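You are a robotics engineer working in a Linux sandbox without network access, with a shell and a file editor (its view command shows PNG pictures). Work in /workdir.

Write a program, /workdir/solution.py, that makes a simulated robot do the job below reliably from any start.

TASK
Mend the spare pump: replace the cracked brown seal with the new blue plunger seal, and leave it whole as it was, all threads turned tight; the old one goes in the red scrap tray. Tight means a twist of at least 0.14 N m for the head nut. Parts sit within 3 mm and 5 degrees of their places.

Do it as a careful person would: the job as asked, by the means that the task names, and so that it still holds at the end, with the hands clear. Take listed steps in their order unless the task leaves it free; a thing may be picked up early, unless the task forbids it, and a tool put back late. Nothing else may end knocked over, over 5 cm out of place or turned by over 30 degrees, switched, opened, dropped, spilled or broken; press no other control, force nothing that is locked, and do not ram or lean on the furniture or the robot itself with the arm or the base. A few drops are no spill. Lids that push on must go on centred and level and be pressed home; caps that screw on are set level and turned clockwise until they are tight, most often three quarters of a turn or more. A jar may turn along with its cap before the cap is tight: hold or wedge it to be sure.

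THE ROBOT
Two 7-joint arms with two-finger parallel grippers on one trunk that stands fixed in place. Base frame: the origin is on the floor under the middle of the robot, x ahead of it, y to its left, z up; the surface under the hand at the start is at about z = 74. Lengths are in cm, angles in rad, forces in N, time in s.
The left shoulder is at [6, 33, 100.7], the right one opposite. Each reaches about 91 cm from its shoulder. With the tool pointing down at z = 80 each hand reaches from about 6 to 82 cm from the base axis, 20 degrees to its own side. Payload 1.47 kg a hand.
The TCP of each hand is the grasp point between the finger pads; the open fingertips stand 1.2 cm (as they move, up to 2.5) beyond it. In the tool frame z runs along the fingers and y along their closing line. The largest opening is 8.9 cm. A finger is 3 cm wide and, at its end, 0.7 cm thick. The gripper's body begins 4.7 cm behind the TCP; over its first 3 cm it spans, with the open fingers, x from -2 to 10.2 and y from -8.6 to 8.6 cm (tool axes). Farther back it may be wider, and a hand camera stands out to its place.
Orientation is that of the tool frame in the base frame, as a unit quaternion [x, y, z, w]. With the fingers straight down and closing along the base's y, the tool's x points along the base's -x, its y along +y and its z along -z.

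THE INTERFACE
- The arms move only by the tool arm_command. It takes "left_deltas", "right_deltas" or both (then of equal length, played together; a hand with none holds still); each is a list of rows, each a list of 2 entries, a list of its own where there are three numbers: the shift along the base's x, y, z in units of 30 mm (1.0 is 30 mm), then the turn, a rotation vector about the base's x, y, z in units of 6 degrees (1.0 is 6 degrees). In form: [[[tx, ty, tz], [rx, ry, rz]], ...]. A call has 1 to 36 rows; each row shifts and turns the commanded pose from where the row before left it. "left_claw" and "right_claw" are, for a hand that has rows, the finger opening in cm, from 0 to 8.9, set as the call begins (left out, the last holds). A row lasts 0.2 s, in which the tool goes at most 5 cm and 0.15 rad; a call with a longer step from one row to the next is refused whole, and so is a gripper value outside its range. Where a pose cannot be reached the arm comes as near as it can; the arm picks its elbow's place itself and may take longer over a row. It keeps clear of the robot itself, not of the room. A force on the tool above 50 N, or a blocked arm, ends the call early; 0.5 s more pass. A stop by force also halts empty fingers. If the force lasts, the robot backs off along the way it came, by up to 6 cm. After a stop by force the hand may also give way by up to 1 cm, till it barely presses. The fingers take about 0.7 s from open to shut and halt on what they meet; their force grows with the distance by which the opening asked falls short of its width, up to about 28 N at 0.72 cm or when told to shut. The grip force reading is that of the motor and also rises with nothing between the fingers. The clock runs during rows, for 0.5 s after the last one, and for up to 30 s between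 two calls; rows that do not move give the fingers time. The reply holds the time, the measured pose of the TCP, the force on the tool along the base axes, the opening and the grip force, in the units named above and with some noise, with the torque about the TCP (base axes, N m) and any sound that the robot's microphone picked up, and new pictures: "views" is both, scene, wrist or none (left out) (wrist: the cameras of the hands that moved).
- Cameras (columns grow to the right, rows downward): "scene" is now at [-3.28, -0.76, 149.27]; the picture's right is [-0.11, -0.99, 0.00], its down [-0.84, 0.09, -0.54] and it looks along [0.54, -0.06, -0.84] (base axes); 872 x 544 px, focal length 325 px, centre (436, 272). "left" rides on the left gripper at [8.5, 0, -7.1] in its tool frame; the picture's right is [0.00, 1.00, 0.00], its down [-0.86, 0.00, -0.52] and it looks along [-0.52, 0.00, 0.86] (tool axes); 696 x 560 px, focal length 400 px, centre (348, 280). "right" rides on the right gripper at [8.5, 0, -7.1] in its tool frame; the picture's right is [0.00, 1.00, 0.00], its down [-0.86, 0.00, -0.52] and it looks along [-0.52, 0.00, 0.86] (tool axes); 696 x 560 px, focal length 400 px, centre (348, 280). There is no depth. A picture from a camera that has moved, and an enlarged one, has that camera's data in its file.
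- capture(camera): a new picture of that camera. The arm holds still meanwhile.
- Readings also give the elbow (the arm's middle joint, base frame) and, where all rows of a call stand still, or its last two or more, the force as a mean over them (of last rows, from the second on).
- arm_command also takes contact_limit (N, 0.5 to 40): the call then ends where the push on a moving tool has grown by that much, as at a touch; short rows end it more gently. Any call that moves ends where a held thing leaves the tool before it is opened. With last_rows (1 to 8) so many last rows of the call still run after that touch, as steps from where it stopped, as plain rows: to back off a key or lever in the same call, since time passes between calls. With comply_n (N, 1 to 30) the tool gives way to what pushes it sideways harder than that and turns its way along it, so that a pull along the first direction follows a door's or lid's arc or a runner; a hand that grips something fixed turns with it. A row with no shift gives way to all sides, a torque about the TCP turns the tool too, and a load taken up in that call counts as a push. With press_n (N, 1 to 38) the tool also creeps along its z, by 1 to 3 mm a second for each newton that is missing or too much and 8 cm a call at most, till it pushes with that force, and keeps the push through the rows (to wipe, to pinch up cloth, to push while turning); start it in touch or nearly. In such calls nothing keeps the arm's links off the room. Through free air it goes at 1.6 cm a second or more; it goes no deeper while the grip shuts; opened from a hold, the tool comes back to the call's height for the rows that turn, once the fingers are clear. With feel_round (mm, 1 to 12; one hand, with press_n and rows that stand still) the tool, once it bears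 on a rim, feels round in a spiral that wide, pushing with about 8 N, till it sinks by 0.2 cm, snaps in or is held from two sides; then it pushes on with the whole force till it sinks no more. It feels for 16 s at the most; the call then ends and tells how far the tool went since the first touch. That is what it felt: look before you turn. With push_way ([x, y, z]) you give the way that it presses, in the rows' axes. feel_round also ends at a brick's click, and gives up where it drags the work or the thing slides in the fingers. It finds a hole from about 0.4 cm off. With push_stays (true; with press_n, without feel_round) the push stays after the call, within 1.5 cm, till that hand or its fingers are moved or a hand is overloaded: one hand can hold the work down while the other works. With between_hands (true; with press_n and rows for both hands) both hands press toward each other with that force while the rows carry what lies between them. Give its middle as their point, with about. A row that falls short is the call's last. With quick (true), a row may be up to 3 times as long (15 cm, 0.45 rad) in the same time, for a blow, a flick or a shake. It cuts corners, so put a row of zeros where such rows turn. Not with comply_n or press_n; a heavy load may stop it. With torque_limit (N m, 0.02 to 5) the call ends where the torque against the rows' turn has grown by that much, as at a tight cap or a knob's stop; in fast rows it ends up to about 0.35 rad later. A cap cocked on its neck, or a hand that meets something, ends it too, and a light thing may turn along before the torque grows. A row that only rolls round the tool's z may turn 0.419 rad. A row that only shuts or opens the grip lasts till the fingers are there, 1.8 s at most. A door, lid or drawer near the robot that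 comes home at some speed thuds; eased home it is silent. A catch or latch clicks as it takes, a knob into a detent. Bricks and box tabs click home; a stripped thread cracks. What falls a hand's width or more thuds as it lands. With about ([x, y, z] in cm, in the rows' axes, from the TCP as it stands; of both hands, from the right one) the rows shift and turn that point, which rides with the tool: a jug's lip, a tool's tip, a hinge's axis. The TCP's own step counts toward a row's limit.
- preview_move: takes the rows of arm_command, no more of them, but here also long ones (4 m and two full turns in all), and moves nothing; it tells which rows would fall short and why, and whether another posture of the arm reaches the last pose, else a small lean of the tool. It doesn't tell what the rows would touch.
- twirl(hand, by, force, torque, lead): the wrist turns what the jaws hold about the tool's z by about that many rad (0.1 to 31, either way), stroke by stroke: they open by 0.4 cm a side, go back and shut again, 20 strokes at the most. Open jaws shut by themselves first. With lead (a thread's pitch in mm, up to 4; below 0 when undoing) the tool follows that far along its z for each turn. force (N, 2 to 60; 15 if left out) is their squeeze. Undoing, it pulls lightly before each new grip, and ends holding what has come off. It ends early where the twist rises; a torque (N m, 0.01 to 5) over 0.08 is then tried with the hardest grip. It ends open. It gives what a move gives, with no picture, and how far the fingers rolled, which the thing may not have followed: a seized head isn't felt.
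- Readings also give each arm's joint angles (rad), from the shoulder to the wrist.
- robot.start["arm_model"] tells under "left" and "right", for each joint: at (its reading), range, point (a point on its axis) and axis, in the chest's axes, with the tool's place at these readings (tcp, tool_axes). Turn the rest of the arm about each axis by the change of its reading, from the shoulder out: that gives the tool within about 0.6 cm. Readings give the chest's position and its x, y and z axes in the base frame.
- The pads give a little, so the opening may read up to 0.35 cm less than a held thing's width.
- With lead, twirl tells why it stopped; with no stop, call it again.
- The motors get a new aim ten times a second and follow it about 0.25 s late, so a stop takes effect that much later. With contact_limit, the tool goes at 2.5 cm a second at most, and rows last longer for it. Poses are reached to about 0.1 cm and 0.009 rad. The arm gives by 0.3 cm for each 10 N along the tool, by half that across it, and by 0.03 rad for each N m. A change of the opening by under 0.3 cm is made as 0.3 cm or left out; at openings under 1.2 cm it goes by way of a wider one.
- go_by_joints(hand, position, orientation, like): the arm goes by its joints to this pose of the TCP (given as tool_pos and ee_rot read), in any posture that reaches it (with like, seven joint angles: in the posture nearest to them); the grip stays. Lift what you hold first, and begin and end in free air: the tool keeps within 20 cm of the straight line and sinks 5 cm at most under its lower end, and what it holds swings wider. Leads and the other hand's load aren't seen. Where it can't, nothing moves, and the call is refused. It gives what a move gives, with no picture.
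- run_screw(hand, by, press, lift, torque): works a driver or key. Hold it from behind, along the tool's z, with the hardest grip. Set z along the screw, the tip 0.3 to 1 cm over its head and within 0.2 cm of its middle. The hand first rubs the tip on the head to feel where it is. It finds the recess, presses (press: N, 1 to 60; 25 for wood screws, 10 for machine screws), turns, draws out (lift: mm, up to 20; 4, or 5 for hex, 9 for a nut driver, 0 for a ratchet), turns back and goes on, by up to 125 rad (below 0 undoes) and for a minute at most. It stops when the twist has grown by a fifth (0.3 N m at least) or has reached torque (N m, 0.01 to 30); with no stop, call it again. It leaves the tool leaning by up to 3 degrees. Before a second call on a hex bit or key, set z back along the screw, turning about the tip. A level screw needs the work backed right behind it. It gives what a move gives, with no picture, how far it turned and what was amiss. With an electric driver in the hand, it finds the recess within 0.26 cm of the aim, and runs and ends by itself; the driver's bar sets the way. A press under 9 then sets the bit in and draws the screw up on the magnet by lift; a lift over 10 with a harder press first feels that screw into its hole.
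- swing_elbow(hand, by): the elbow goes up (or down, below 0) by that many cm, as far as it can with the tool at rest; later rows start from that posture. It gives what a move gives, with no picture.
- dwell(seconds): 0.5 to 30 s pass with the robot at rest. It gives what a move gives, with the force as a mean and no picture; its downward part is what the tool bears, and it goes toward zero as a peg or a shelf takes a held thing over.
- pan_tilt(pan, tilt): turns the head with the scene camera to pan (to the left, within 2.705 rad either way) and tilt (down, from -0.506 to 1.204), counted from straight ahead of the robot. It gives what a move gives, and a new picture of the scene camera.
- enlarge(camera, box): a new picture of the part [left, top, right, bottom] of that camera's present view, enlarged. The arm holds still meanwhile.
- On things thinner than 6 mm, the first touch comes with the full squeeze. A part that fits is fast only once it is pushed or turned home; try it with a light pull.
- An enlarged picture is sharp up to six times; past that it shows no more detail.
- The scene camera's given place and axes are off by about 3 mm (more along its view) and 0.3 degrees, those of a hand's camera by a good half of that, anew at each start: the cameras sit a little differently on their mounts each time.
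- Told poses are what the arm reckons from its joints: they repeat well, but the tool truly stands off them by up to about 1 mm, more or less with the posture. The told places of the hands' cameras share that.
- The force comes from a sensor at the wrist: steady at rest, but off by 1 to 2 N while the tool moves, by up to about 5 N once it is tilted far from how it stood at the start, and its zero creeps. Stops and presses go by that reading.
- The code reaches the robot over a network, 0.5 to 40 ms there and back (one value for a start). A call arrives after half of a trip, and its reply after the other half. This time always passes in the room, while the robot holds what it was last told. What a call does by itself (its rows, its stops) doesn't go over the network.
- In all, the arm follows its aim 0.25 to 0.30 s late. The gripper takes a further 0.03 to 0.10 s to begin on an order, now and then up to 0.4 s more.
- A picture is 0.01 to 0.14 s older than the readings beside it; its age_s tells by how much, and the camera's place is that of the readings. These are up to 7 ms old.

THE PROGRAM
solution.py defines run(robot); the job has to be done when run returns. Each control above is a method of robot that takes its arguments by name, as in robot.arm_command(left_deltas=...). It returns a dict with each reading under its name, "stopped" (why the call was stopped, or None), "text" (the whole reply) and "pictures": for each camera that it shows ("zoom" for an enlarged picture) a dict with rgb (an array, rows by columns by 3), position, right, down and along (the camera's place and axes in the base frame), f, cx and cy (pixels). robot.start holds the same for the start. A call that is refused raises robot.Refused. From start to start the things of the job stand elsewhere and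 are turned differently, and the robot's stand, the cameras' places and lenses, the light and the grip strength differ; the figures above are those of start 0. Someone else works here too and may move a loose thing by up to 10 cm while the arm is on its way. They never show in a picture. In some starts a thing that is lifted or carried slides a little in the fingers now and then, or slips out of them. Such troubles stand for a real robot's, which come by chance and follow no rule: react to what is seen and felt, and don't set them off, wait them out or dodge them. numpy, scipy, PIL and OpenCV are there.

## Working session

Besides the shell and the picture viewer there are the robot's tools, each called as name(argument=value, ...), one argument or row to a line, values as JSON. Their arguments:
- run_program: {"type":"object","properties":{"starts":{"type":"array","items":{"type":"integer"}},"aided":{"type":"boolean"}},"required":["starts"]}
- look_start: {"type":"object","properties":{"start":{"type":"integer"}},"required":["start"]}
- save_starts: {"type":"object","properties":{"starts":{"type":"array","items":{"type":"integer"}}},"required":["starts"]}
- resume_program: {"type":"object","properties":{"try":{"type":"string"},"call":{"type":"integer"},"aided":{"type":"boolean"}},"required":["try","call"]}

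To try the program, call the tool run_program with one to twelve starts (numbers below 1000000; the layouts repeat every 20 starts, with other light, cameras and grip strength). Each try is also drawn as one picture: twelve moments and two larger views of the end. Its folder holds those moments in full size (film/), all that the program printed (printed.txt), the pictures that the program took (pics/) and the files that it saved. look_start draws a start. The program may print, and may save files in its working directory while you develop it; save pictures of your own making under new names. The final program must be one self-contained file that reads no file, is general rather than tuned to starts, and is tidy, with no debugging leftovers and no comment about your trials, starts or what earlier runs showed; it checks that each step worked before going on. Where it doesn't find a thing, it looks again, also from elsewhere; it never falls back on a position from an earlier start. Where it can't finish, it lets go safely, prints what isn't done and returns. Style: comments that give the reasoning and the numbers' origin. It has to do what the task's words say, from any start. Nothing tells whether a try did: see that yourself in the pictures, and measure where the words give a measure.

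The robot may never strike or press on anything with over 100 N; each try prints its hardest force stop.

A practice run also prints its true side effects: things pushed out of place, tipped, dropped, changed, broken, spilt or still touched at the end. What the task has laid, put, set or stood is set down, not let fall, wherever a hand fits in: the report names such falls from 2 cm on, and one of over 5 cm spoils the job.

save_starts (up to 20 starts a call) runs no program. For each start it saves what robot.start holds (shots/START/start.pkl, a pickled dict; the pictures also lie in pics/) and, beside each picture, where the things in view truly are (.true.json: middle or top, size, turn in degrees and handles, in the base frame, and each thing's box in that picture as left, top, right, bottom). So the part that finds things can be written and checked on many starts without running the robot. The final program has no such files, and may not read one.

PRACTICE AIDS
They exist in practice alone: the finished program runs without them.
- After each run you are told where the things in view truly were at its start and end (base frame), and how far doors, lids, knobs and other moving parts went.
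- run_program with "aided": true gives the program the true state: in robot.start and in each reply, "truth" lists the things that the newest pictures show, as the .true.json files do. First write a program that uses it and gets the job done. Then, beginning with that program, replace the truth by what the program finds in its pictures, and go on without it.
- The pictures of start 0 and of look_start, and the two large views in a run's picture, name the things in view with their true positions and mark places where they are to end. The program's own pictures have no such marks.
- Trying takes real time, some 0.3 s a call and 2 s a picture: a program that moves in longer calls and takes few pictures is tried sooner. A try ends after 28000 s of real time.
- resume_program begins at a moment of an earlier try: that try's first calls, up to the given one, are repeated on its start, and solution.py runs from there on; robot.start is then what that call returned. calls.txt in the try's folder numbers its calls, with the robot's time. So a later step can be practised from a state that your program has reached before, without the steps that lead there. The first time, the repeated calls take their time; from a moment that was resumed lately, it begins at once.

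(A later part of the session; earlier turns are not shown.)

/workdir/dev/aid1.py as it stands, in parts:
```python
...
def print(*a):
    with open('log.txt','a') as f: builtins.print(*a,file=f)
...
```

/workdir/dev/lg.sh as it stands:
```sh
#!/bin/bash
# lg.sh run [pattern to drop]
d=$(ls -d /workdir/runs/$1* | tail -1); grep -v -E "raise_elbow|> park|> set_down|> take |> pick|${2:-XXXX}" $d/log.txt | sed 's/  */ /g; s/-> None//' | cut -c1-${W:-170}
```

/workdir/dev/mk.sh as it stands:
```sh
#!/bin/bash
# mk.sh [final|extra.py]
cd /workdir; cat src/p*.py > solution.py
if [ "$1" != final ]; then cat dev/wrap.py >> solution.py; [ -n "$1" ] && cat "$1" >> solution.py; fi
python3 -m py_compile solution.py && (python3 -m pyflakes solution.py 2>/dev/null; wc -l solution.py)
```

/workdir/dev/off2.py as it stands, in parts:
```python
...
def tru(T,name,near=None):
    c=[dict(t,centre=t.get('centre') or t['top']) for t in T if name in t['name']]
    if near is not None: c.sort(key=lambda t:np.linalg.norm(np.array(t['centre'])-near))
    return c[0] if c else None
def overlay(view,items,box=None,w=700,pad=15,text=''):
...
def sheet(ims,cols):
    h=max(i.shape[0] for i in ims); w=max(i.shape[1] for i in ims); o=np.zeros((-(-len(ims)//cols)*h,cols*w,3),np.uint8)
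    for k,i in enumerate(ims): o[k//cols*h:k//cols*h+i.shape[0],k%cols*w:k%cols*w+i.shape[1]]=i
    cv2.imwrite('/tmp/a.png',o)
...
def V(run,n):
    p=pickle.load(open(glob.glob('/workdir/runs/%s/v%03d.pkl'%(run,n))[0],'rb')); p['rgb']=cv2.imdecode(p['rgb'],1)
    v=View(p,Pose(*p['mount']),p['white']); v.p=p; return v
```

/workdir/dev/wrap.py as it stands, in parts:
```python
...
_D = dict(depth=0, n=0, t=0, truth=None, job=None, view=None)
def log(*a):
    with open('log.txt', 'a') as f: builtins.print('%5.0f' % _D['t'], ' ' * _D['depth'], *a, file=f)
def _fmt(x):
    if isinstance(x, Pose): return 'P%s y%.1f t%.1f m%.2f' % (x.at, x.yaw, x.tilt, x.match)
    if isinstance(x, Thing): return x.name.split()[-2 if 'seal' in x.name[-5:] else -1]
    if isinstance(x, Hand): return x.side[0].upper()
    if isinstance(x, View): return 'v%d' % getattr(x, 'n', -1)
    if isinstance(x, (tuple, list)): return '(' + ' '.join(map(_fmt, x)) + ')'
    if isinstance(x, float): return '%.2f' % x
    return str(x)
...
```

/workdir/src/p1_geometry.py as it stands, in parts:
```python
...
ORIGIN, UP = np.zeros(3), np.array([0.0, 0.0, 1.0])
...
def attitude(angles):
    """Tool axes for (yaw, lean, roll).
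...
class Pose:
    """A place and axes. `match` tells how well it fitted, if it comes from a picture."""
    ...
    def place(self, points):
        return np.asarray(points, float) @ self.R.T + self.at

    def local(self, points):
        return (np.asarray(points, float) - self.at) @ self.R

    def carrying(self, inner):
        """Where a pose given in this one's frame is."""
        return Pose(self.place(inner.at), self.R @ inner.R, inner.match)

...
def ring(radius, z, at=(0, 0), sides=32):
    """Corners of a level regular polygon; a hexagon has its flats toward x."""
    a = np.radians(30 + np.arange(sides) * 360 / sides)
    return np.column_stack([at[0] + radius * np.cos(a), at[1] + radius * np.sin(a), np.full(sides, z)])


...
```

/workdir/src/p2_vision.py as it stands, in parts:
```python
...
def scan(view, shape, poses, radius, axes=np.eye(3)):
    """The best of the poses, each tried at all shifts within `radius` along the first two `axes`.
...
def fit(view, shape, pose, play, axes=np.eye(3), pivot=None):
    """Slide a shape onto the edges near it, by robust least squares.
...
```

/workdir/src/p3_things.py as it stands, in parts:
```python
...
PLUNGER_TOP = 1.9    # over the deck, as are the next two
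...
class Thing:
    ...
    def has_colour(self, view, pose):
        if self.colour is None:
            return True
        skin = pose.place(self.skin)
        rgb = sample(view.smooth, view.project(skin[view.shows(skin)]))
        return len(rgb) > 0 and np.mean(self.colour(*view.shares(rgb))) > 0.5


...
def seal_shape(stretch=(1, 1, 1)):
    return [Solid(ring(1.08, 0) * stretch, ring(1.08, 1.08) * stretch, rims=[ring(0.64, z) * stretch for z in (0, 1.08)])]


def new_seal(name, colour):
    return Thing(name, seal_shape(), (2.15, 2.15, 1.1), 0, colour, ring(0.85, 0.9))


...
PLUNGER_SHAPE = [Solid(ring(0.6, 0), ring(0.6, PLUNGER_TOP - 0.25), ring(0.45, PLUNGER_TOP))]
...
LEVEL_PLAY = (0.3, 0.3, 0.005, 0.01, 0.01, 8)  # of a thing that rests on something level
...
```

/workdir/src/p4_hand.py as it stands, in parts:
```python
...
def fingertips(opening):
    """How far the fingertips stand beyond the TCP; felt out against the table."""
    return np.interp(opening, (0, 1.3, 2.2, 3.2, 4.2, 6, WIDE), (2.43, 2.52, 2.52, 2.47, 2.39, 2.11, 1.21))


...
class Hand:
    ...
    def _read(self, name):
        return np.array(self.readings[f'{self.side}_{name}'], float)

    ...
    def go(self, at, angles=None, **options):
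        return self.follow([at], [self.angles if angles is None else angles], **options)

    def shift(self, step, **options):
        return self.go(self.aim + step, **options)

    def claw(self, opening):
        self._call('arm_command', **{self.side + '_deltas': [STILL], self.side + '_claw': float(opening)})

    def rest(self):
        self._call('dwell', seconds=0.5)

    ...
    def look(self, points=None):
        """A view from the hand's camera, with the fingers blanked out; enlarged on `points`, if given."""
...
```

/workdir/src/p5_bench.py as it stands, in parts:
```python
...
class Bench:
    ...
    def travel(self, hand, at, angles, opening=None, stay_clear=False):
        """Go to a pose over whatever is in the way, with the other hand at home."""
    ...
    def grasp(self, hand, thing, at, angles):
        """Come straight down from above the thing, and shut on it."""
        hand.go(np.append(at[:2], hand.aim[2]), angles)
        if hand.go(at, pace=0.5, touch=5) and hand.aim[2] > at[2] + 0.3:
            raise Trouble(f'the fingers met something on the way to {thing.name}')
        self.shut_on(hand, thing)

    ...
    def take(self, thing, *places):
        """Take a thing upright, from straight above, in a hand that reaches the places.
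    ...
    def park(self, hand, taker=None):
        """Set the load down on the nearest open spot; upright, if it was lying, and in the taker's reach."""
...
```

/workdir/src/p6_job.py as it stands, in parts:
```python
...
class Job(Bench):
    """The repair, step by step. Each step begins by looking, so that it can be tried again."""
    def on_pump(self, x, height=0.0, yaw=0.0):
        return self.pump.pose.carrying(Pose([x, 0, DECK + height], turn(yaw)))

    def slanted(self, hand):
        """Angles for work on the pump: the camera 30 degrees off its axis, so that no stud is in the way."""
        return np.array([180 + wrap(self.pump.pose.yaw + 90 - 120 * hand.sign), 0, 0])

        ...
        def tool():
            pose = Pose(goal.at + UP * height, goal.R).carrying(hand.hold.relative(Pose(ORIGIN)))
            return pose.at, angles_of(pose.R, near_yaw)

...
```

```bash
cd /workdir && ls runs | tail -12; dev/lg.sh 026_start3 | head -150
```

```text
019_start0
019_start13
019_start2
019_start3
020_start13
021_start0
022_start0
023_start3
023_start8
024_start3
025_start3
026_start3
 0 == step 7 call 112
 0 > fit_new_seal
 465 see v2 blue -> True P[50.83 8.07 74. ] y-1.0 t0.0 m0.83 ERR [ 0.03 -0.03 0.05] yaw 0 tilt 0
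 470 . L to [50.83 8.07 76.75] is [50.88 8.12 76.68] [14. 0. 0.1] F [0.7 0.4 0.2] tw -0.01 
 472 shut_on L blue  hold P[ 0.07 -0. 2.72] y-164.9 t0.1 m0.83 open 1.93 ERR [ 0.02 0.01 -0.05] yaw 0 tilt 0
 473 . L to [50.84 8.08 78.24] is [50.87 8.13 78.23] [14.1 0. 0.1] F [0.1 0.4 0.1] tw -0.02 
 473 > slip_over_plunger L P[61.55 12.74 81.8 ] y-90.0 t0.0 m0.00
 479 find_in_fingers L  hold P[0.17 0. 2.72] y180.0 t0.0 m0.00 open 1.93 ERR [ 0.01 -0.13 0.03] yaw -0 tilt 0
 481 . L to [61.55 12.74 85.3 ] is [61.63 12.79 85.3 ] [60. -0. -0.1] F [-0.1 0.4 0.4] tw -0.02 
 482 . L to [61.57 12.85 84.1 ] is [61.58 12.87 84.04] [60. -0. -0.2] F [0. 0.6 0.5] tw -0.02 
 485 STOP arm_command stopped in row 8 (left hand): the held thing left the tool; the commanded pose is now the measured one
 485 . L to [61.65 13.01 84.62] is [61.63 13.03 85.83] [60. -0.1 -0.2] F [-0.7 0.6 0.3] tw -0.02 
 485 !! slip_over_plunger Dropped('the blue seal slipped out of the fingers')
 485 > regroup the blue seal slipped out of the fingers
 485 > fit_new_seal
 496 . L to [61.55 12.74 85.02] is [61.55 12.72 86.75] [60. -0. -0.1] F [0.5 0.7 0. ] tw -0.03 TOUCH
 502 seal_on v7 blue 2.10  
 506 . L to [61.55 12.74 85.58] is [61.53 12.75 85.57] [60. -0. -0.1] F [0.7 0.6 0.2] tw -0.01 
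 507 shut_on L blue  hold P[0. 0. 2.75] y-120.0 t0.1 m0.00 open 1.75 ERR [ 0.03 -0.15 1.08] yaw -0 tilt 0
 509 . L to [61.54 12.74 88.48] is [61.59 12.73 88.47] [60. -0.1 -0.1] F [0.2 0.9 0. ] tw -0.02 
 509 !! fit_new_seal Dropped('the blue seal is not in the fingers')
 509 > regroup the blue seal is not in the fingers
 509 > fit_new_seal
 521 . L to [61.55 12.74 85.02] is [61.57 12.71 85.4 ] [60. 0.2 0. ] F [-1.3 1.5 5.2] tw -0.01 
 528 seal_on v10 blue 2.10  
 528 !! fit_new_seal Trouble('the blue seal is not home on its plunger')
 528 > regroup the blue seal is not home on its plunger
 530 > fit_new_seal
 540 . L to [61.55 12.74 85.02] is [61.58 12.75 85.41] [60. -0.1 -0. ] F [-1.2 1.8 5.3] tw -0.01 
 547 seal_on v12 blue 2.10 -> P[61.51 12.78 81.8 ] y-88.0 t0.0 m0.45 
 547 == step 8 call 204
 547 > replace_stack
 553 see v13 case -> True P[61.58 38.84 74. ] y-44.0 t0.0 m0.83 ERR [ 0.08 -0.06 -0. ] yaw -0 tilt 0
 559 . L to [61.58 38.84 77.09] is [61.59 38.9 77.21] [136. 0. 0.1] F [0.6 0.3 0. ] tw -0.01 
 560 shut_on L case  hold P[ 0.03 -0.01 3.21] y-0.0 t0.3 m0.83 open 4.20 ERR [ 0.11 -0.02 -0. ] yaw -0 tilt 0
 562 . L to [61.58 38.85 78.71] is [61.59 38.87 78.66] [136. 0. 0.1] F [ 0.7 0.5 -10.6] tw -0.01 
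 565 find_in_fingers L  hold P[ 0.02 -0.07 3.24] y0.1 t1.6 m0.70 open 4.20 ERR [ 0.08 -0.02 -0.03] yaw 0 tilt 0
 567 > ease_down L P[61.55 14.84 81.8 ] y-90.0 t0.0 m0.00 0.30
 574 . L to [61.53 14.84 84.85] is [61.55 14.87 85.01] [90.1 0.2 0.9] F [ 0.6 0.1 -8. ] tw -0.06 TOUCH
 580 stack_on_pump -> P[61.59 14.8 81.77] y-89.8 t0.7 m0.84 
 580 == step 9 call 230
 580 > replace_nut 1
 585 see v16 nut -> True P[52.56 29.71 74. ] y-3.8 t0.0 m0.84 ERR [ 0.06 -0.09 -0. ] yaw 0 tilt 0
 590 . L to [52.56 29.71 76.75] is [52.57 29.73 76.68] [86.2 -0. -0. ] F [0.8 0.6 0.7] tw -0.01 
 591 shut_on L nut  hold P[0.05 0. 2.78] y-90.0 t0.1 m0.84 open 1.29 ERR [-0.03 -0.09 -0. ] yaw 0 tilt 0
 592 . L to [52.56 29.71 78.24] is [52.55 29.76 78.31] [86.2 -0. -0. ] F [ 1.1 0.3 -0.2] tw -0.02 
 596 find_in_fingers L  hold P[ 0.01 -0. 2.77] y150.0 t0.0 m0.00 open 1.29 ERR [ 0.01 -0.08 -0.03] yaw 0 tilt 0
 598 . L to [61.55 9.24 89.9 ] is [61.6 9.25 89.87] [60. 0. -0.] F [1. 0.4 0.5] tw -0.02 
 598 > start_on_stud L P[61.55 9.24 87. ] y-90.0 t0.0 m0.00
 603 . L to [61.57 9.25 90.25] is [61.54 9.28 91.14] [60.1 0.1 -0. ] F [0.1 1. 1. ] tw -0.01 TOUCH
 608 . L to [61.64 9.29 90.23] is [61.68 9.3 91.23] [60.1 0.1 -0. ] F [0.5 0.5 0.9] tw -0.01 TOUCH
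 614 . L to [61.56 9.34 90.2 ] is [61.48 9.31 90.55] [60.1 0.1 -0. ] F [0.9 0.5 0.7] tw -0.03 TOUCH
 682 twirl -> 
 757 twirl -> the twist at the wrist rose to the torque asked for 
 763 nut_on 1 -> P[61.54 9.29 87.03] y25.2 t0.0 m0.93 
 763 == step 10 call 265
 763 > replace_nut 0
 770 see v19 nut -> True P[61.66 29.78 74. ] y-3.8 t0.0 m0.94 ERR [ 0.06 -0.12 -0. ] yaw 0 tilt 0
 775 . L to [61.66 29.78 76.75] is [61.66 29.79 76.81] [266.2 0. -0.1] F [0.5 0.1 0.6] tw -0.02 
 776 shut_on L nut  hold P[-0. 0. 2.8] y90.2 t0.4 m0.94 open 1.29 ERR [ 0.05 -0.12 -0. ] yaw 0 tilt 0
 778 . L to [61.66 29.78 78.26] is [61.62 29.79 78.32] [266.2 0.1 -0.1] F [ 0.6 0.3 -0.1] tw -0.02 
 785 find_in_fingers L  hold P[ 0.12 -0. 2.8 ] y150.0 t0.0 m0.00 open 1.29 ERR [-0.02 -0.08 0.04] yaw -0 tilt 0
 787 . L to [61.55 20.44 89.9 ] is [61.58 20.53 89.94] [60. -0. -0.] F [ 0.9 0.2 -0.1] tw -0.02 
 787 > start_on_stud L P[61.55 20.44 87. ] y-90.0 t0.0 m0.00
 792 . L to [61.62 20.57 90.22] is [61.66 20.65 91.16] [59.9 -0. -0.1] F [0.5 0.6 0.8] tw -0.01 TOUCH
 796 . L to [61.71 20.61 90.28] is [61.75 20.64 91.19] [59.9 -0. -0.1] F [0.8 0. 0.5] tw -0.02 TOUCH
 802 . L to [61.61 20.66 90.25] is [61.57 20.65 90.54] [59.9 -0. -0.1] F [-0.7 0.2 1.4] tw -0.01 TOUCH
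 870 twirl -> 
 945 twirl -> the twist at the wrist rose to the torque asked for 
 951 nut_on 0 -> P[61.56 20.54 86.96] y20.1 t0.0 m0.90 
 951 == step 11 call 298
 951 > tighten 1
 951 > take_wrench
 960 find_wrench R -> True P[ 62.31 -17.91 74. ] y90.1 t0.0 m0.75 P[ 62.27 -17.92 74.14] y90.1 t0.0 m0.50
 969 . R to [ 62.27 -18.56 84.41] is [ 62.23 -18.56 84.44] [90.1 40. 0.1] F [ 2.5 0.3 -1.7] tw 0.23 
 970 shut_on R wrench 1.60  hold P[ 6.13 -0.03 8.34] y179.9 t39.9 m0.50 open 1.61 ERR [ 0.08 0.08 -0.31] yaw 0 tilt 1
 972 . R to [ 62.26 -18.56 88.16] is [ 62.22 -18.63 88.23] [90.1 39.9 0.1] F [ 2.4 0.7 -2.5] tw 0.20 
 977 find_in_fingers R  hold P[6.08 0.07 8.11] y-179.8 t40.2 m0.45 open 1.61 ERR [ 0.05 0.04 -0.14] yaw -0 tilt 1
 982 . R to [61.55 9.24 89.1 ] is [61.5 9.24 89.12] [85.8 40.3 -0.7] F [ 2.1 0.1 -2.8] tw 0.21 
 986 . R to [61.55 9.24 87. ] is [61.52 9.29 87.04] [85.8 40.3 -0.7] F [ 2.6 2.5 -1.7] tw 0.24 
 987 . R to [61.54 9.25 87.01] is [61.46 9.26 86.99] [81.8 40.3 -0.7] F [ 2.1 2. -3.8] tw 0.23 
 988 . R to [61.54 9.25 87.01] is [61.48 9.29 87. ] [77.8 40.3 -0.7] F [ 2.7 3. -2.4] tw 0.37 
 989 . R to [61.54 9.25 87.01] is [61.48 9.27 87. ] [73.9 40.2 -0.7] F [ 2.2 2.4 -1.8] tw 0.42 
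 990 . R to [61.54 9.25 87.01] is [61.46 9.29 86.98] [69.9 40.1 -0.7] F [ 0.9 2.7 -1.4] tw 0.45 
 992 . R to [61.54 9.25 87.01] is [61.44 9.3 86.97] [66. 40.1 -0.6] F [ 1.5 3.9 -1.9] tw 0.51 
 993 . R to [61.54 9.25 87.01] is [61.48 9.32 86.99] [62. 40.1 -0.6] F [ 2.2 3.5 -2.7] tw 0.47 
 994 . R to [61.54 9.25 87.01] is [61.47 9.32 86.99] [58.1 40. -0.6] F [ 2.2 4.1 -2.7] tw 0.54 
 995 . R to [61.54 9.25 87.01] is [61.51 9.3 87. ] [62. 40.1 -0.6] F [ 0.7 1.5 -1.3] tw 0.20 
 998 . R to [ 61.26 8.76 100.42] is [ 61.28 8.63 100.43] [62. 40.1 -0.6] F [ 1.7 -0.2 -2.4] tw 0.14 
 998 == step 12 call 331
 998 > tighten 0
 999 find_in_fingers R  hold P[5.97 0.1 8.2 ] y-179.6 t38.8 m0.50 open 1.61 ERR [ 0.06 0.05 -0.05] yaw -0 tilt 1
 1004 . R to [61.55 20.44 89.1 ] is [61.55 20.53 89.13] [81. 38.9 -1.1] F [ 2.3 -0.1 -2.4] tw 0.21 
 1008 . R to [61.55 20.44 87. ] is [61.51 20.57 86.99] [80.9 38.9 -1. ] F [ 2. 0.9 -2.5] tw 0.23 
 1009 . R to [61.54 20.46 87. ] is [61.51 20.58 87.04] [76.9 38.9 -1. ] F [ 0.6 0.9 -2.2] tw 0.20 
 1010 . R to [61.54 20.46 87. ] is [61.52 20.6 87.05] [72.9 39. -1. ] F [ 1.2 1.6 -1.5] tw 0.36 
 1012 . R to [61.54 20.46 87. ] is [61.51 20.59 87.05] [69. 39. -1.] F [ 1. 2.5 -1.4] tw 0.42 
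 1013 . R to [61.54 20.46 87. ] is [61.51 20.58 87.04] [65. 39. -1.] F [-0.1 2.5 -1.3] tw 0.48 
 1014 . R to [61.54 20.46 87. ] is [61.49 20.52 87.02] [61.2 39. -1. ] F [ 0.8 4.1 -0.7] tw 0.58 
 1015 . R to [61.54 20.46 87. ] is [61.55 20.54 87. ] [64.3 39. -0.9] F [ 0.3 2.2 -1.6] tw 0.20 
 1018 . R to [ 61.29 20. 100.43] is [ 61.34 19.92 100.41] [64.4 39. -0.9] F [ 2.2 -0.4 -2.2] tw 0.19 
 1018 == step 13 call 347
 1018 > return_wrench
 1022 find_in_fingers R  hold P[5.89 0.1 8.46] y-178.3 t38.8 m0.49 open 1.61 ERR [ 0.02 0.15 -0.16] yaw -2 tilt 0
 1024 > ease_down R P[ 62.31 -17.91 74.4 ] y90.1 t0.0 m0.00 0.50
 1028 . R to [ 62.2 -18.65 84.47] is [ 62.22 -18.63 86.89] [92.6 38.8 -1.7] F [ 2. -0.1 -1.6] tw 0.17 TOUCH
 1031 . R to [ 62.17 -18.65 84.48] is [ 62.14 -18.67 86.88] [92.7 38.7 -1.9] F [ 2.3 0.4 -1.2] tw 0.23 TOUCH
 1034 . R to [ 62.15 -18.66 84.48] is [ 62.14 -18.67 86.88] [92.7 38.7 -1.9] F [ 1.8 0.3 -1. ] tw 0.18 TOUCH
 1038 . R to [ 62.12 -18.67 84.48] is [ 62.15 -18.67 86.87] [92.7 38.7 -1.9] F [ 2. 0.4 -1.2] tw 0.18 TOUCH
 1041 . R to [ 62.1 -18.67 84.48] is [ 62.07 -18.66 86.9 ] [92.8 38.6 -2. ] F [ 1.8 -0.1 -1.2] tw 0.17 TOUCH
 1045 . R to [ 62.06 -18.68 84.48] is [ 62.08 -18.66 86.9 ] [92.8 38.6 -2. ] F [ 2. 0. -1.8] tw 0.20 TOUCH
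 1048 . R to [ 62.04 -18.67 84.48] is [ 62.01 -18.66 86.87] [92.8 38.6 -2. ] F [ 2.1 0.3 -1.5] tw 0.20 TOUCH
 1052 . R to [ 62. -18.66 84.48] is [ 62.02 -18.64 86.86] [92.8 38.6 -2. ] F [ 2. 0.4 -1.6] tw 0.18 TOUCH
 1054 !! return_wrench Trouble('the wrench does not go into its stand')
 1054 > regroup the wrench does not go into its stand
 1054 > return_wrench
 1056 find_in_fingers R  hold P[6.26 0.09 8.56] y-177.2 t41.8 m0.45 open 1.61 ERR [ 0.09 0.25 -0.52] yaw -1 tilt 1
 1059 > ease_down R P[ 62.31 -17.91 74.4 ] y90.1 t0.0 m0.00 0.50
 1063 . R to [ 62.16 -18.98 84.73] is [ 62.14 -18.96 86.84] [93.5 41.9 -1.8] F [ 2.3 0.4 -1.1] tw 0.24 TOUCH
 1066 . R to [ 62.13 -18.96 84.75] is [ 62.15 -18.96 86.84] [93.4 42. -1.8] F [ 2.2 0.3 -1. ] tw 0.24 TOUCH
 1070 . R to [ 62.1 -18.96 84.75] is [ 62.09 -18.97 86.83] [93.4 42. -1.7] F [ 2.7 0. -1.7] tw 0.28 TOUCH
 1073 . R to [ 62.08 -18.97 84.75] is [ 62.11 -18.98 86.83] [93.4 42. -1.7] F [ 2.1 0.1 -1.4] tw 0.21 TOUCH
 1076 . R to [ 62.05 -18.97 84.75] is [ 62.03 -18.98 86.81] [93.4 42. -1.7] F [ 2.3 0.1 -1.8] tw 0.22 TOUCH
 1080 . R to [ 62.01 -18.98 84.75] is [ 61.94 -18.99 86.81] [93.4 42. -1.7] F [ 2.2 0.1 -2.1] tw 0.21 TOUCH
 1083 . R to [ 61.94 -18.98 84.75] is [ 61.95 -18.99 86.81] [93.4 42. -1.7] F [ 2.5 0.4 -1.7] tw 0.22 TOUCH
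 1086 . R to [ 61.91 -18.98 84.75] is [ 61.91 -18.94 86.78] [93.4 42. -1.6] F [ 2.1 0.3 -2.9] tw 0.21 TOUCH
 1089 !! return_wrench Trouble('the wrench does not go into its stand')
 1089 > regroup the wrench does not go into its stand
 1089 > return_wrench
 1091 find_in_fingers R  hold P[6.17 0.05 8.52] y-177.1 t41.4 m0.42 open 1.61 ERR [ 0.05 0.3 -0.39] yaw -2 tilt 3
 1094 > ease_down R P[ 62.31 -17.91 74.4 ] y90.1 t0.0 m0.00 0.50
 1097 . R to [ 62.15 -18.96 84.67] is [ 62.14 -18.92 86.86] [93.4 41.5 -1.6] F [ 1.9 0.4 -1.7] tw 0.19 TOUCH
 1101 . R to [ 62.11 -18.95 84.75] is [ 62.07 -18.95 86.83] [93.4 41.5 -1.6] F [ 2.2 0.5 -2.1] tw 0.21 TOUCH
 1104 . R to [ 62.06 -18.95 84.76] is [ 62.07 -18.95 86.83] [93.4 41.5 -1.6] F [ 1.9 0.3 -1.2] tw 0.20 TOUCH
 1108 . R to [ 62.04 -18.96 84.74] is [ 62.08 -18.93 86.82] [93.4 41.5 -1.6] F [ 2.3 0.2 -1.8] tw 0.23 TOUCH
 1111 . R to [ 62.01 -18.97 84.75] is [ 61.98 -19. 86.81] [93.4 41.5 -1.6] F [ 1.9 0.4 -1. ] tw 0.19 TOUCH
 1115 . R to [ 61.96 -18.98 84.67] is [ 61.93 -18.99 86.81] [93.4 41.5 -1.6] F [ 2.5 0.6 -1.9] tw 0.20 TOUCH
 1118 . R to [ 61.93 -18.97 84.67] is [ 61.94 -18.98 86.81] [93.4 41.5 -1.6] F [ 2.3 0.5 -1.7] tw 0.22 TOUCH
 1121 . R to [ 61.92 -18.96 84.67] is [ 61.94 -18.97 86.81] [93.4 41.5 -1.6] F [ 2.6 0.3 -1.9] tw 0.23 TOUCH
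 1124 !! return_wrench Trouble('the wrench does not go into its stand')
 1124 > regroup the wrench does not go into its stand
 1124 > return_wrench
 1126 find_in_fingers R  hold P[6.05 0.05 8.47] y-176.7 t41.1 m0.49 open 1.61 ERR [ 0.06 0.42 -0.3 ] yaw -2 tilt 1
 1129 > ease_down R P[ 62.31 -17.91 74.4 ] y90.1 t0.0 m0.00 0.50
 1132 . R to [ 62.12 -18.97 84.55] is [ 62.09 -18.9 86.8 ] [93.8 41.4 -2. ] F [ 2. 0.1 -1.7] tw 0.18 TOUCH
 1136 . R to [ 62.08 -18.94 84.54] is [ 62.1 -18.93 86.8 ] [93.8 41.4 -2.1] F [ 1.9 0. -1.8] tw 0.19 TOUCH
 1139 . R to [ 62.04 -18.94 84.55] is [ 62.05 -18.92 86.77] [93.8 41.5 -2.2] F [ 1.9 0.2 -1.8] tw 0.19 TOUCH
 1142 . R to [ 62.01 -18.94 84.54] is [ 62. -18.93 86.77] [93.8 41.5 -2.2] F [ 1.8 0.6 -1.3] tw 0.17 TOUCH
 1146 . R to [ 61.98 -18.92 84.54] is [ 62.01 -18.91 86.76] [93.8 41.5 -2.3] F [ 2.2 0.8 -1.5] tw 0.20 TOUCH
 1149 . R to [ 61.97 -18.88 84.55] is [ 61.95 -18.86 86.77] [93.9 41.5 -2.3] F [ 1.8 1.1 -1.4] tw 0.18 TOUCH
```

```bash
cd /workdir && cat > /tmp/o1.py <<'E'
exec(open('dev/off2.py').read())
ims=[]
for n in (2,3,4,5,7,10,12):
    v=V('026_start3',n); ims.append(overlay(v,[],0,w=460,text='v%d'%n))
sheet(ims,3)
E
python3 /tmp/o1.py; dev/lg.sh 025_start3 | head -80
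```

```text
 0 == step 7 call 112
 464 see v2 blue -> True P[50.83 8.07 74. ] y-2.0 t0.0 m0.86 ERR [ 0.03 -0.03 0.05] yaw 0 tilt 0
 470 . L to [50.83 8.07 76.75] is [50.89 8.15 76.71] [28. -0.1 -0. ] F [0.3 0.2 0.2] tw -0.02 
 471 shut_on L blue  hold P[0.09 0. 2.72] y-150.3 t0.3 m0.86 open 1.99 ERR [ 0.01 0. -0.05] yaw 0 tilt 0
 478 find_in_fingers L  hold P[0.15 0.04 2.72] y-150.3 t0.3 m0.00 open 1.99 ERR [-0.01 0. 0. ] yaw 0 tilt 0
 486 . L to [61.67 12.97 84.54] is [61.61 12.99 84.52] [60. 0.1 0. ] F [0.4 0.6 0. ] tw -0.02 
 494 . L to [61.55 12.86 85. ] is [61.54 12.81 85.43] [60. 0.1 0. ] F [0.6 0.7 1.1] tw -0.02 TOUCH
 495 RES 1.95 (0, 0) (1.99, 1.6) [61.55 12.86] over[61.6, 12.7, 85.4]/0 h 0.00 [0.4 0.6 0. ] down[61.5, 12.9, 82.6]/3 rel[61.5, 12.9, 82.3]/0 press 1.11 end[61.5, 12.9, 8
 501 . L to [61.55 12.86 84.55] is [61.55 12.86 84.56] [60. 0.1 -0. ] F [0.6 0.8 0. ] tw -0.02 
 502 shut_on L blue  hold P[0. 0. 2.76] y-120.1 t0.1 m0.00 open 2.06 ERR [ 0.05 -0.04 -0.05] yaw -0 tilt 0
 506 . L to [61.55 12.74 84.9 ] is [61.51 12.74 84.85] [59.9 0.1 -0. ] F [0.6 0.6 0.3] tw -0.02 
 511 . L to [61.69 12.91 84.61] is [61.59 12.92 84.89] [59.9 0.1 0. ] F [-4.4 2.3 6.8] tw -0.01 
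 519 . L to [61.54 12.85 85. ] is [61.58 12.84 85.4 ] [59.9 0.1 0. ] F [0.3 0.7 1.3] tw -0.01 TOUCH
 521 RES 1.95 (0.12, 0) (2.06, 5.1) [61.54 12.85] over[61.5, 12.8, 85.4]/0 h 0.33 [-4.4 2.3 6.8] down[61.5, 12.9, 83.4]/9 rel[61.5, 12.9, 82.3]/0 press 1.08 end[61.5, 12.
 526 . L to [61.54 12.85 84.55] is [61.55 12.8 84.52] [59.9 0.1 0.1] F [0.7 0.8 0.4] tw -0.02 
 527 shut_on L blue  hold P[-0.03 -0. 2.72] y-120.0 t0.1 m0.00 open 2.17 ERR [ 0.05 -0.06 -0.05] yaw -0 tilt 0
 531 . L to [61.55 12.74 84.9 ] is [61.6 12.76 84.88] [59.9 0.1 0.1] F [0.7 0.8 0. ] tw -0.02 
 537 . L to [61.41 12.83 84.6 ] is [61.46 12.8 84.71] [59.9 0.1 0.1] F [0.8 0.6 0.2] tw -0.02 
 544 . L to [61.54 12.85 85. ] is [61.58 12.86 85.41] [59.9 0.1 0.1] F [-2. 1.8 7.2] tw -0.01 
 546 RES 1.95 (-0.12, 0) (2.17, 4.6) [61.54 12.85] over[61.6, 12.8, 85.5]/0 h 0.19 [0.8 0.6 0.2] down[61.5, 12.9, 82.6]/0 rel[61.5, 12.9, 82.3]/0 press 1.09 end[61.5, 12.
 551 . L to [61.54 12.85 84.55] is [61.53 12.92 84.51] [59.9 0.1 0.1] F [0.7 0.3 0.1] tw -0.02 
 552 shut_on L blue  hold P[ 0.06 -0. 2.7 ] y-120.1 t0.1 m0.00 open 2.17 ERR [-0. -0.02 -0.05] yaw -0 tilt 0
 556 . L to [61.55 12.74 84.9 ] is [61.53 12.79 84.9 ] [59.9 0.1 0.1] F [ 0.9 0.6 -0.1] tw -0.02 
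 562 . L to [61.6 12.81 84.56] is [61.57 12.85 84.61] [59.9 0.1 0.1] F [-0.7 2.8 2.3] tw -0.01 
 570 . L to [61.58 12.86 85. ] is [61.59 12.83 85.42] [59.9 0.1 0.1] F [0.3 0.1 1.7] tw -0.02 TOUCH
 571 RES 1.95 (0, -0.12) (2.13, 5.4) [61.58 12.86] over[61.5, 12.8, 85.4]/0 h 0.11 [-0.7 2.8 2.3] down[61.5, 12.9, 82.7]/1 rel[61.5, 12.9, 82.3]/0 press 1.10 end[61.5, 12
 577 . L to [61.58 12.86 84.55] is [61.56 12.83 84.54] [60. 0.2 0.1] F [1. 0.3 0.4] tw -0.01 
 578 shut_on L blue  hold P[-0.01 -0. 2.73] y-120.0 t0.3 m0.00 open 2.13 ERR [ 0.04 -0.02 -0.05] yaw -0 tilt 0
 582 . L to [61.55 12.74 84.9 ] is [61.55 12.79 84.87] [60. 0.2 0.2] F [ 1.1 0.5 -0.2] tw -0.01 
 588 . L to [61.55 12.95 84.56] is [61.55 12.91 84.52] [60. 0.2 0.2] F [1. 0.6 0.4] tw -0.01 
 596 . L to [61.55 12.84 85. ] is [61.57 12.78 85.42] [60. 0.2 0.2] F [0.4 0.7 1.4] tw -0.01 TOUCH
 598 RES 1.95 (0, 0.12) (2.13, 5.5) [61.55 12.84] over[61.5, 12.8, 85.5]/0 h -0.01 [1. 0.6 0.4] down[61.5, 12.9, 82.4]/0 rel[61.5, 12.9, 82.3]/0 press 1.10 end[61.5, 12.9
 603 . L to [61.55 12.84 84.55] is [61.59 12.87 84.57] [60. 0.2 0.3] F [0.7 0.6 0.7] tw -0.01 
 604 shut_on L blue  hold P[ 0.06 -0. 2.77] y-120.0 t0.2 m0.00 open 2.13 ERR [ 0.04 -0.05 -0.05] yaw -0 tilt 1
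 608 . L to [61.55 12.74 84.9 ] is [61.49 12.75 84.84] [60. 0. 0.2] F [1. 0.5 0.3] tw -0.02 
 614 . L to [61.59 12.88 84.63] is [61.55 12.9 84.55] [60. -0. 0.1] F [0.9 0.6 0.7] tw -0.01 
 622 . L to [61.57 12.85 85. ] is [61.63 12.83 85.41] [60. -0.1 0.1] F [0.2 0.9 0.9] tw -0.01 TOUCH
 623 RES 1.85 (0, 0) (2.13, 7.6) [61.57 12.85] over[61.5, 12.8, 85.4]/1 h -0.02 [0.9 0.6 0.7] down[61.5, 12.9, 82.4]/1 rel[61.5, 12.9, 82.3]/0 press 1.09 end[61.5, 12.9, 
 629 . L to [61.57 12.85 84.55] is [61.58 12.85 84.55] [60. -0.2 0.1] F [0.9 0.6 0.2] tw -0.01 
 630 shut_on L blue  hold P[-0.01 -0. 2.74] y-120.0 t0.2 m0.00 open 2.06 ERR [ 0.04 -0.03 -0.05] yaw -0 tilt 0
 634 . L to [61.55 12.74 84.9 ] is [61.53 12.77 84.9 ] [60. -0.2 0.1] F [0.7 0.2 0.2] tw -0.01 
 639 . L to [61.7 12.84 84.61] is [61.61 12.91 85.59] [60. -0.1 0.1] F [0.2 0.8 0.3] tw -0.01 TOUCH
 645 . L to [61.57 12.83 85. ] is [61.58 12.82 86.89] [60. -0.1 0.1] F [-0.5 0.7 1. ] tw -0.01 TOUCH
 646 RES 1.85 (0.12, 0) (2.06, 8.3) [61.57 12.83] over[61.5, 12.8, 85.5]/0 h 1.05 [0.2 0.8 0.3] down[61.6, 12.9, 84.0]/4 rel[61.6, 12.9, 83.7]/18 press 2.57 end[61.6, 12.
 652 END cpu 8
```

View /tmp/a.png

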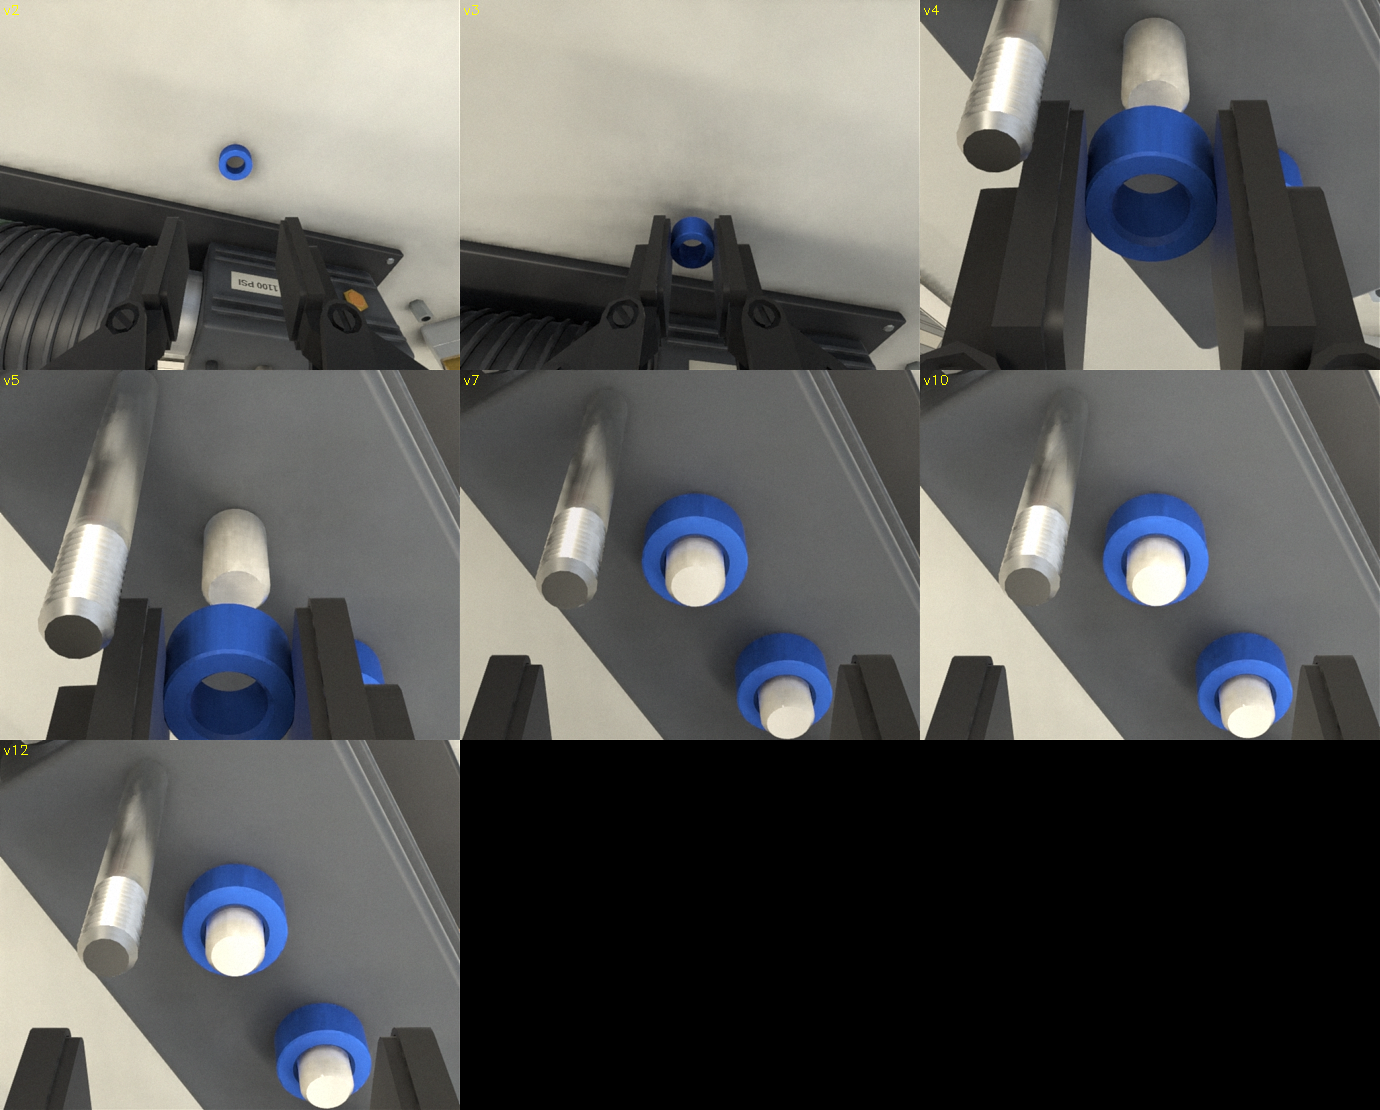

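```bash
cd /workdir && cat > /tmp/o1.py <<'E'
exec(open('dev/off2.py').read())
ims=[]
blue=new_seal('b',is_blue)
v=V('026_start3',4); T=v.p['truth']; t=tru(T,'blue'); print([ (x['name'],x.get('centre'),x.get('size')) for x in T if 'seal' in x['name']])
h=v.p['hands'][0]; tool=Pose(h[1],h[2]); hold=Pose(*h[4]); print(tool.at,hold.at)
exp=tool.carrying(hold)
for sh in (seal_shape(),seal_shape((1.03,.92,1))):
    up=attitude(ORIGIN)
    r=scan(v,sh,[Pose(exp.at,tool.R@up)],1.0,tool.R)
    for play in [(0.2,0.2,0.005,0.5,2,2),(0.2,0.2,0.2,0.5,2,2)]:
        p=fit(v,sh,r,play,tool.R,r.place(blue.centre)); print(r.match,tool.local(r.at),tool.local(p.at),p.match,p.tilt,p.at)
    ims.append(overlay(v,[(sh,p)],w=460))
for n in (7,10,12):
    v=V('026_start3',n); seat=Pose([61.55,12.74,81.8])
    r=scan(v,blue.shape,[seat],.3); p=fit(v,blue.shape,r,LEVEL_PLAY,pivot=r.place(blue.centre)); print(n,r.at,r.match,p.at,p.match,blue.has_colour(v,p))
    ims.append(overlay(v,[(blue.shape,p)],w=460))
sheet(ims,3)
E
python3 /tmp/o1.py
```

```text
[('blue plunger seal', [61.5, 17.1, 82.3], [2.2, 2.1, 1.1]), ('blue plunger seal', [61.5, 12.8, 85.8], [2.2, 2.1, 1.1]), ('seal case', [61.5, 38.9, 75.6], [13.6, 4.2, 3.2]), ('cracked brown seal', [46.2, -20.9, 74.9], [2.2, 2.1, 1.1])]
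[61.59 12.83 88.  ] [ 0.07 -0.    2.72]
0.35674782591702214 [0.14 0.06 2.72] [0.11 0.07 2.72] 0.3125 1.5775479252893188 [61.49 12.76 85.28]
0.35674782591702214 [0.14 0.06 2.72] [0.03 0.05 2.8 ] 0.3762135922330097 2.8076994233631734 [61.54 12.82 85.2 ]
0.3958033227577868 [ 0.14 -0.03  2.72] [ 0.16 -0.01  2.72] 0.47549019607843135 0.5010747701683668 [61.53 12.68 85.28]
0.3958033227577868 [ 0.14 -0.03  2.72] [-0.02 -0.03  2.87] 0.6084788029925187 1.4501876095952098 [61.64 12.82 85.13]
7 [61.51 12.76 81.8 ] 0.5393893489101662 [61.49 12.77 81.8 ] 0.42424242424242425 True
10 [61.53 12.78 81.8 ] 0.5448422277664225 [61.52 12.79 81.8 ] 0.44932432432432434 True
12 [61.53 12.78 81.8 ] 0.5358416760933867 [61.51 12.78 81.8 ] 0.4406779661016949 True
```

View /tmp/a.png

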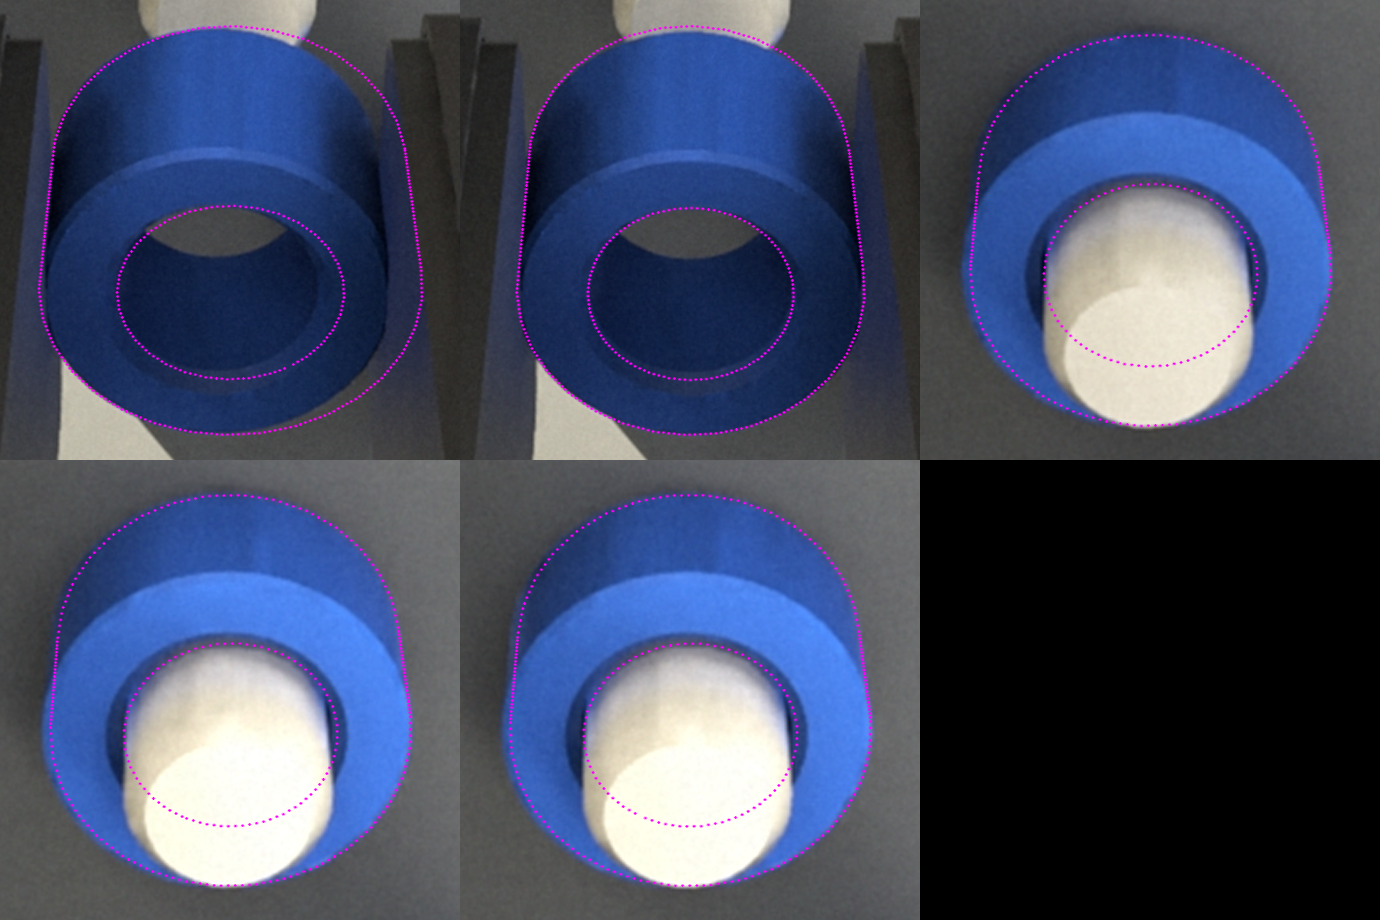

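```bash
cd /workdir && cat > /tmp/x.py <<'E'
RESUME=('023_start3',7,8)
def _tr(name='blue', near=None):
    c=[t for t in _D['truth'] or [] if name in t['name'] and 'centre' in t]
    t=min(c,key=lambda t:norm(t['centre']-near)) if c else None
    return '%s/%s'%(t['centre'],t['tilt']) if t else '?'
def fit_new_seal(self):
    hand, seal, seat = self.fitter, self.new_seal, self.on_pump(self.plunger)
    obs=[]
    for yaw in (15,60,120,165,240):
        self.travel(hand, seat.at+UP*9.25, np.array([yaw,0,0.]), 4.2)
        view=hand.look(seat.place(ring(1.5,1)))
        p=fit(view, PLUNGER_SHAPE, scan(view, PLUNGER_SHAPE,[seat],0.3), LEVEL_PLAY); log('PL',yaw,_fmt(view),_fmt(p))
        y=view.tool.R[:2,1]; obs.append((*y,y@p.at[:2]))
    obs=np.array(obs); xy=np.linalg.lstsq(obs[:,:2],obs[:,2],rcond=None)[0]; log('PLUNGER',xy.round(3),(obs[:,:2]@xy-obs[:,2]).round(3))
    seat=Pose([*xy,seat.at[2]],seat.R)
    trials=[(1.95,'drop',0,0),(1.95,'drop',.12,0),(1.95,'drop',-.12,0),(1.95,'drop',0,.12),(1.95,'push',0,0),(1.95,'push',.1,0),(1.95,'push',-.1,0),(1.95,'drop',.18,0),(1.95,'drop',-.18,0)]
    for sq,how,dx,dy in trials:
        seal.squeeze=sq
        spot=None
        hand=self.take(seal, seat.at+UP*11)
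        self.park(hand) if not hasattr(self,'_p') else None
        if not hasattr(self,'_p'):
            self._p=1; hand=self.take(seal, seat.at+UP*11)
        # regrip at 90
        g0=hand.hold.at.copy(); hand.shift(-UP*1.5,pace=.5); A=hand.tool; hand.load=None; hand.claw(3.5)
        d=90 if hand.angles[0]<150 else -90
        hand.go(hand.aim,hand.angles+[d,0,0]); hand.claw(sq); B=hand.tool
        hand.load=seal; hand.hold=Pose([B.local(A.at)[0],0,B.at[2]-74],attitude(ORIGIN))
        v0=hand.look(B.carrying(hand.hold).place(seal.corners))
        hand.shift(UP*1.5,pace=.5)
        angles=self.slanted(hand); self.travel(hand, seat.at+UP*3.5-attitude(angles)@hand.hold.at, angles)
        v1=hand.look(hand.tool.carrying(hand.hold).place(seal.corners))
        goal=seat.at+attitude(angles)@[dx,dy,0]
        hand.go(goal+UP*(PLUNGER_TOP+.4),tip=hand.hold.at,pace=.4)
        try:
            if how=='drop': hand.go(goal+UP*(PLUNGER_TOP-.12),tip=hand.hold.at,pace=.15)
            else: hand.go(goal+UP*.05,tip=hand.hold.at,pace=.15,touch=11)
        except Trouble as e: log('T',e)
        off=(hand.tool.place(hand.hold.at)-seat.at)@hand.tool.R; F=hand.force; op=hand.opening,float(hand._read('finger_force'))
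        hand.load=None; hand.claw(2.35); hand.rest(); v2=hand.look(seat.place(ring(2,1))); s1=_tr(near=seat.at)
        hand.claw(3.5); hand.go(seat.at+UP*(PLUNGER_TOP+1.4+fingertips(1.5)),pace=1); v3=hand.look(seat.place(ring(2,1))); s2=_tr(near=seat.at)
        log('RES',sq,how,dx,dy,'hold',hand.hold.at,'off',off,'F',F,op,_fmt((v0,v1,v2,v3)),s1,s2)
        z=min((t['centre'] for t in _D['truth'] if 'blue' in t['name']),key=lambda c:norm(c-seat.at))
        seal.squeeze=1.8; hand.claw(4); seal.pose=Pose([*z[:2],z[2]-.55])
        try:
            self.grasp(hand,seal,seal.pose.at+UP*(fingertips(2.15)+.1),hand.angles); hand.shift(UP*3.5,pace=.5); self.park(hand)
        except Trouble as e: log('T2',e); return
Job.fit_new_seal=fit_new_seal
E
dev/mk.sh /tmp/x.py
```

```text
1560 solution.py
```

resume_program(
  try="023_start3",
  call=112,
  aided=true,
)

```text
start 3: the program ran to its end; ended at 1033 s after 524 calls; force stops 0; side effects: none; picture: runs/027_start3/film.png
truly, at the start (base frame, cm): blue plunger seal middle [50.8, 8.1, 74.5], turned 165.0 degrees; seal case middle [61.5, 15.0, 83.4], turned -90.0 degrees; brass pump head middle [61.5, 15.0, 86.2], turned -90.0 degrees; head nut middle [61.5, 20.6, 87.8], turned -90.0 degrees; head nut middle [61.5, 9.4, 87.8], turned -90.0 degrees; red scrap tray top [46.0, -21.0, 74.4], turned -90.0 degrees; tee socket wrench middle [62.0, -18.0, 79.5], turned -90.0 degrees; red scrap tray middle [46.0, -21.0, 75.3], turned -90.0 degrees
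truly, at the end (base frame, cm): blue plunger seal middle [61.5, 17.1, 82.3], turned -90.0 degrees; blue plunger seal middle [49.6, 11.8, 74.5], turned 134.0 degrees; seal case middle [61.5, 38.9, 75.6], turned -44.0 degrees; brass pump head middle [61.5, 38.9, 78.4], turned -44.0 degrees; head nut middle [61.6, 29.9, 74.8], turned -64.0 degrees; head nut middle [52.5, 29.8, 74.8], turned -64.0 degrees; cracked brown seal middle [46.2, -20.9, 74.9], turned -90.0 degrees; red scrap tray top [46.0, -21.1, 74.4], turned -90.0 degrees
The pump is mended.
```

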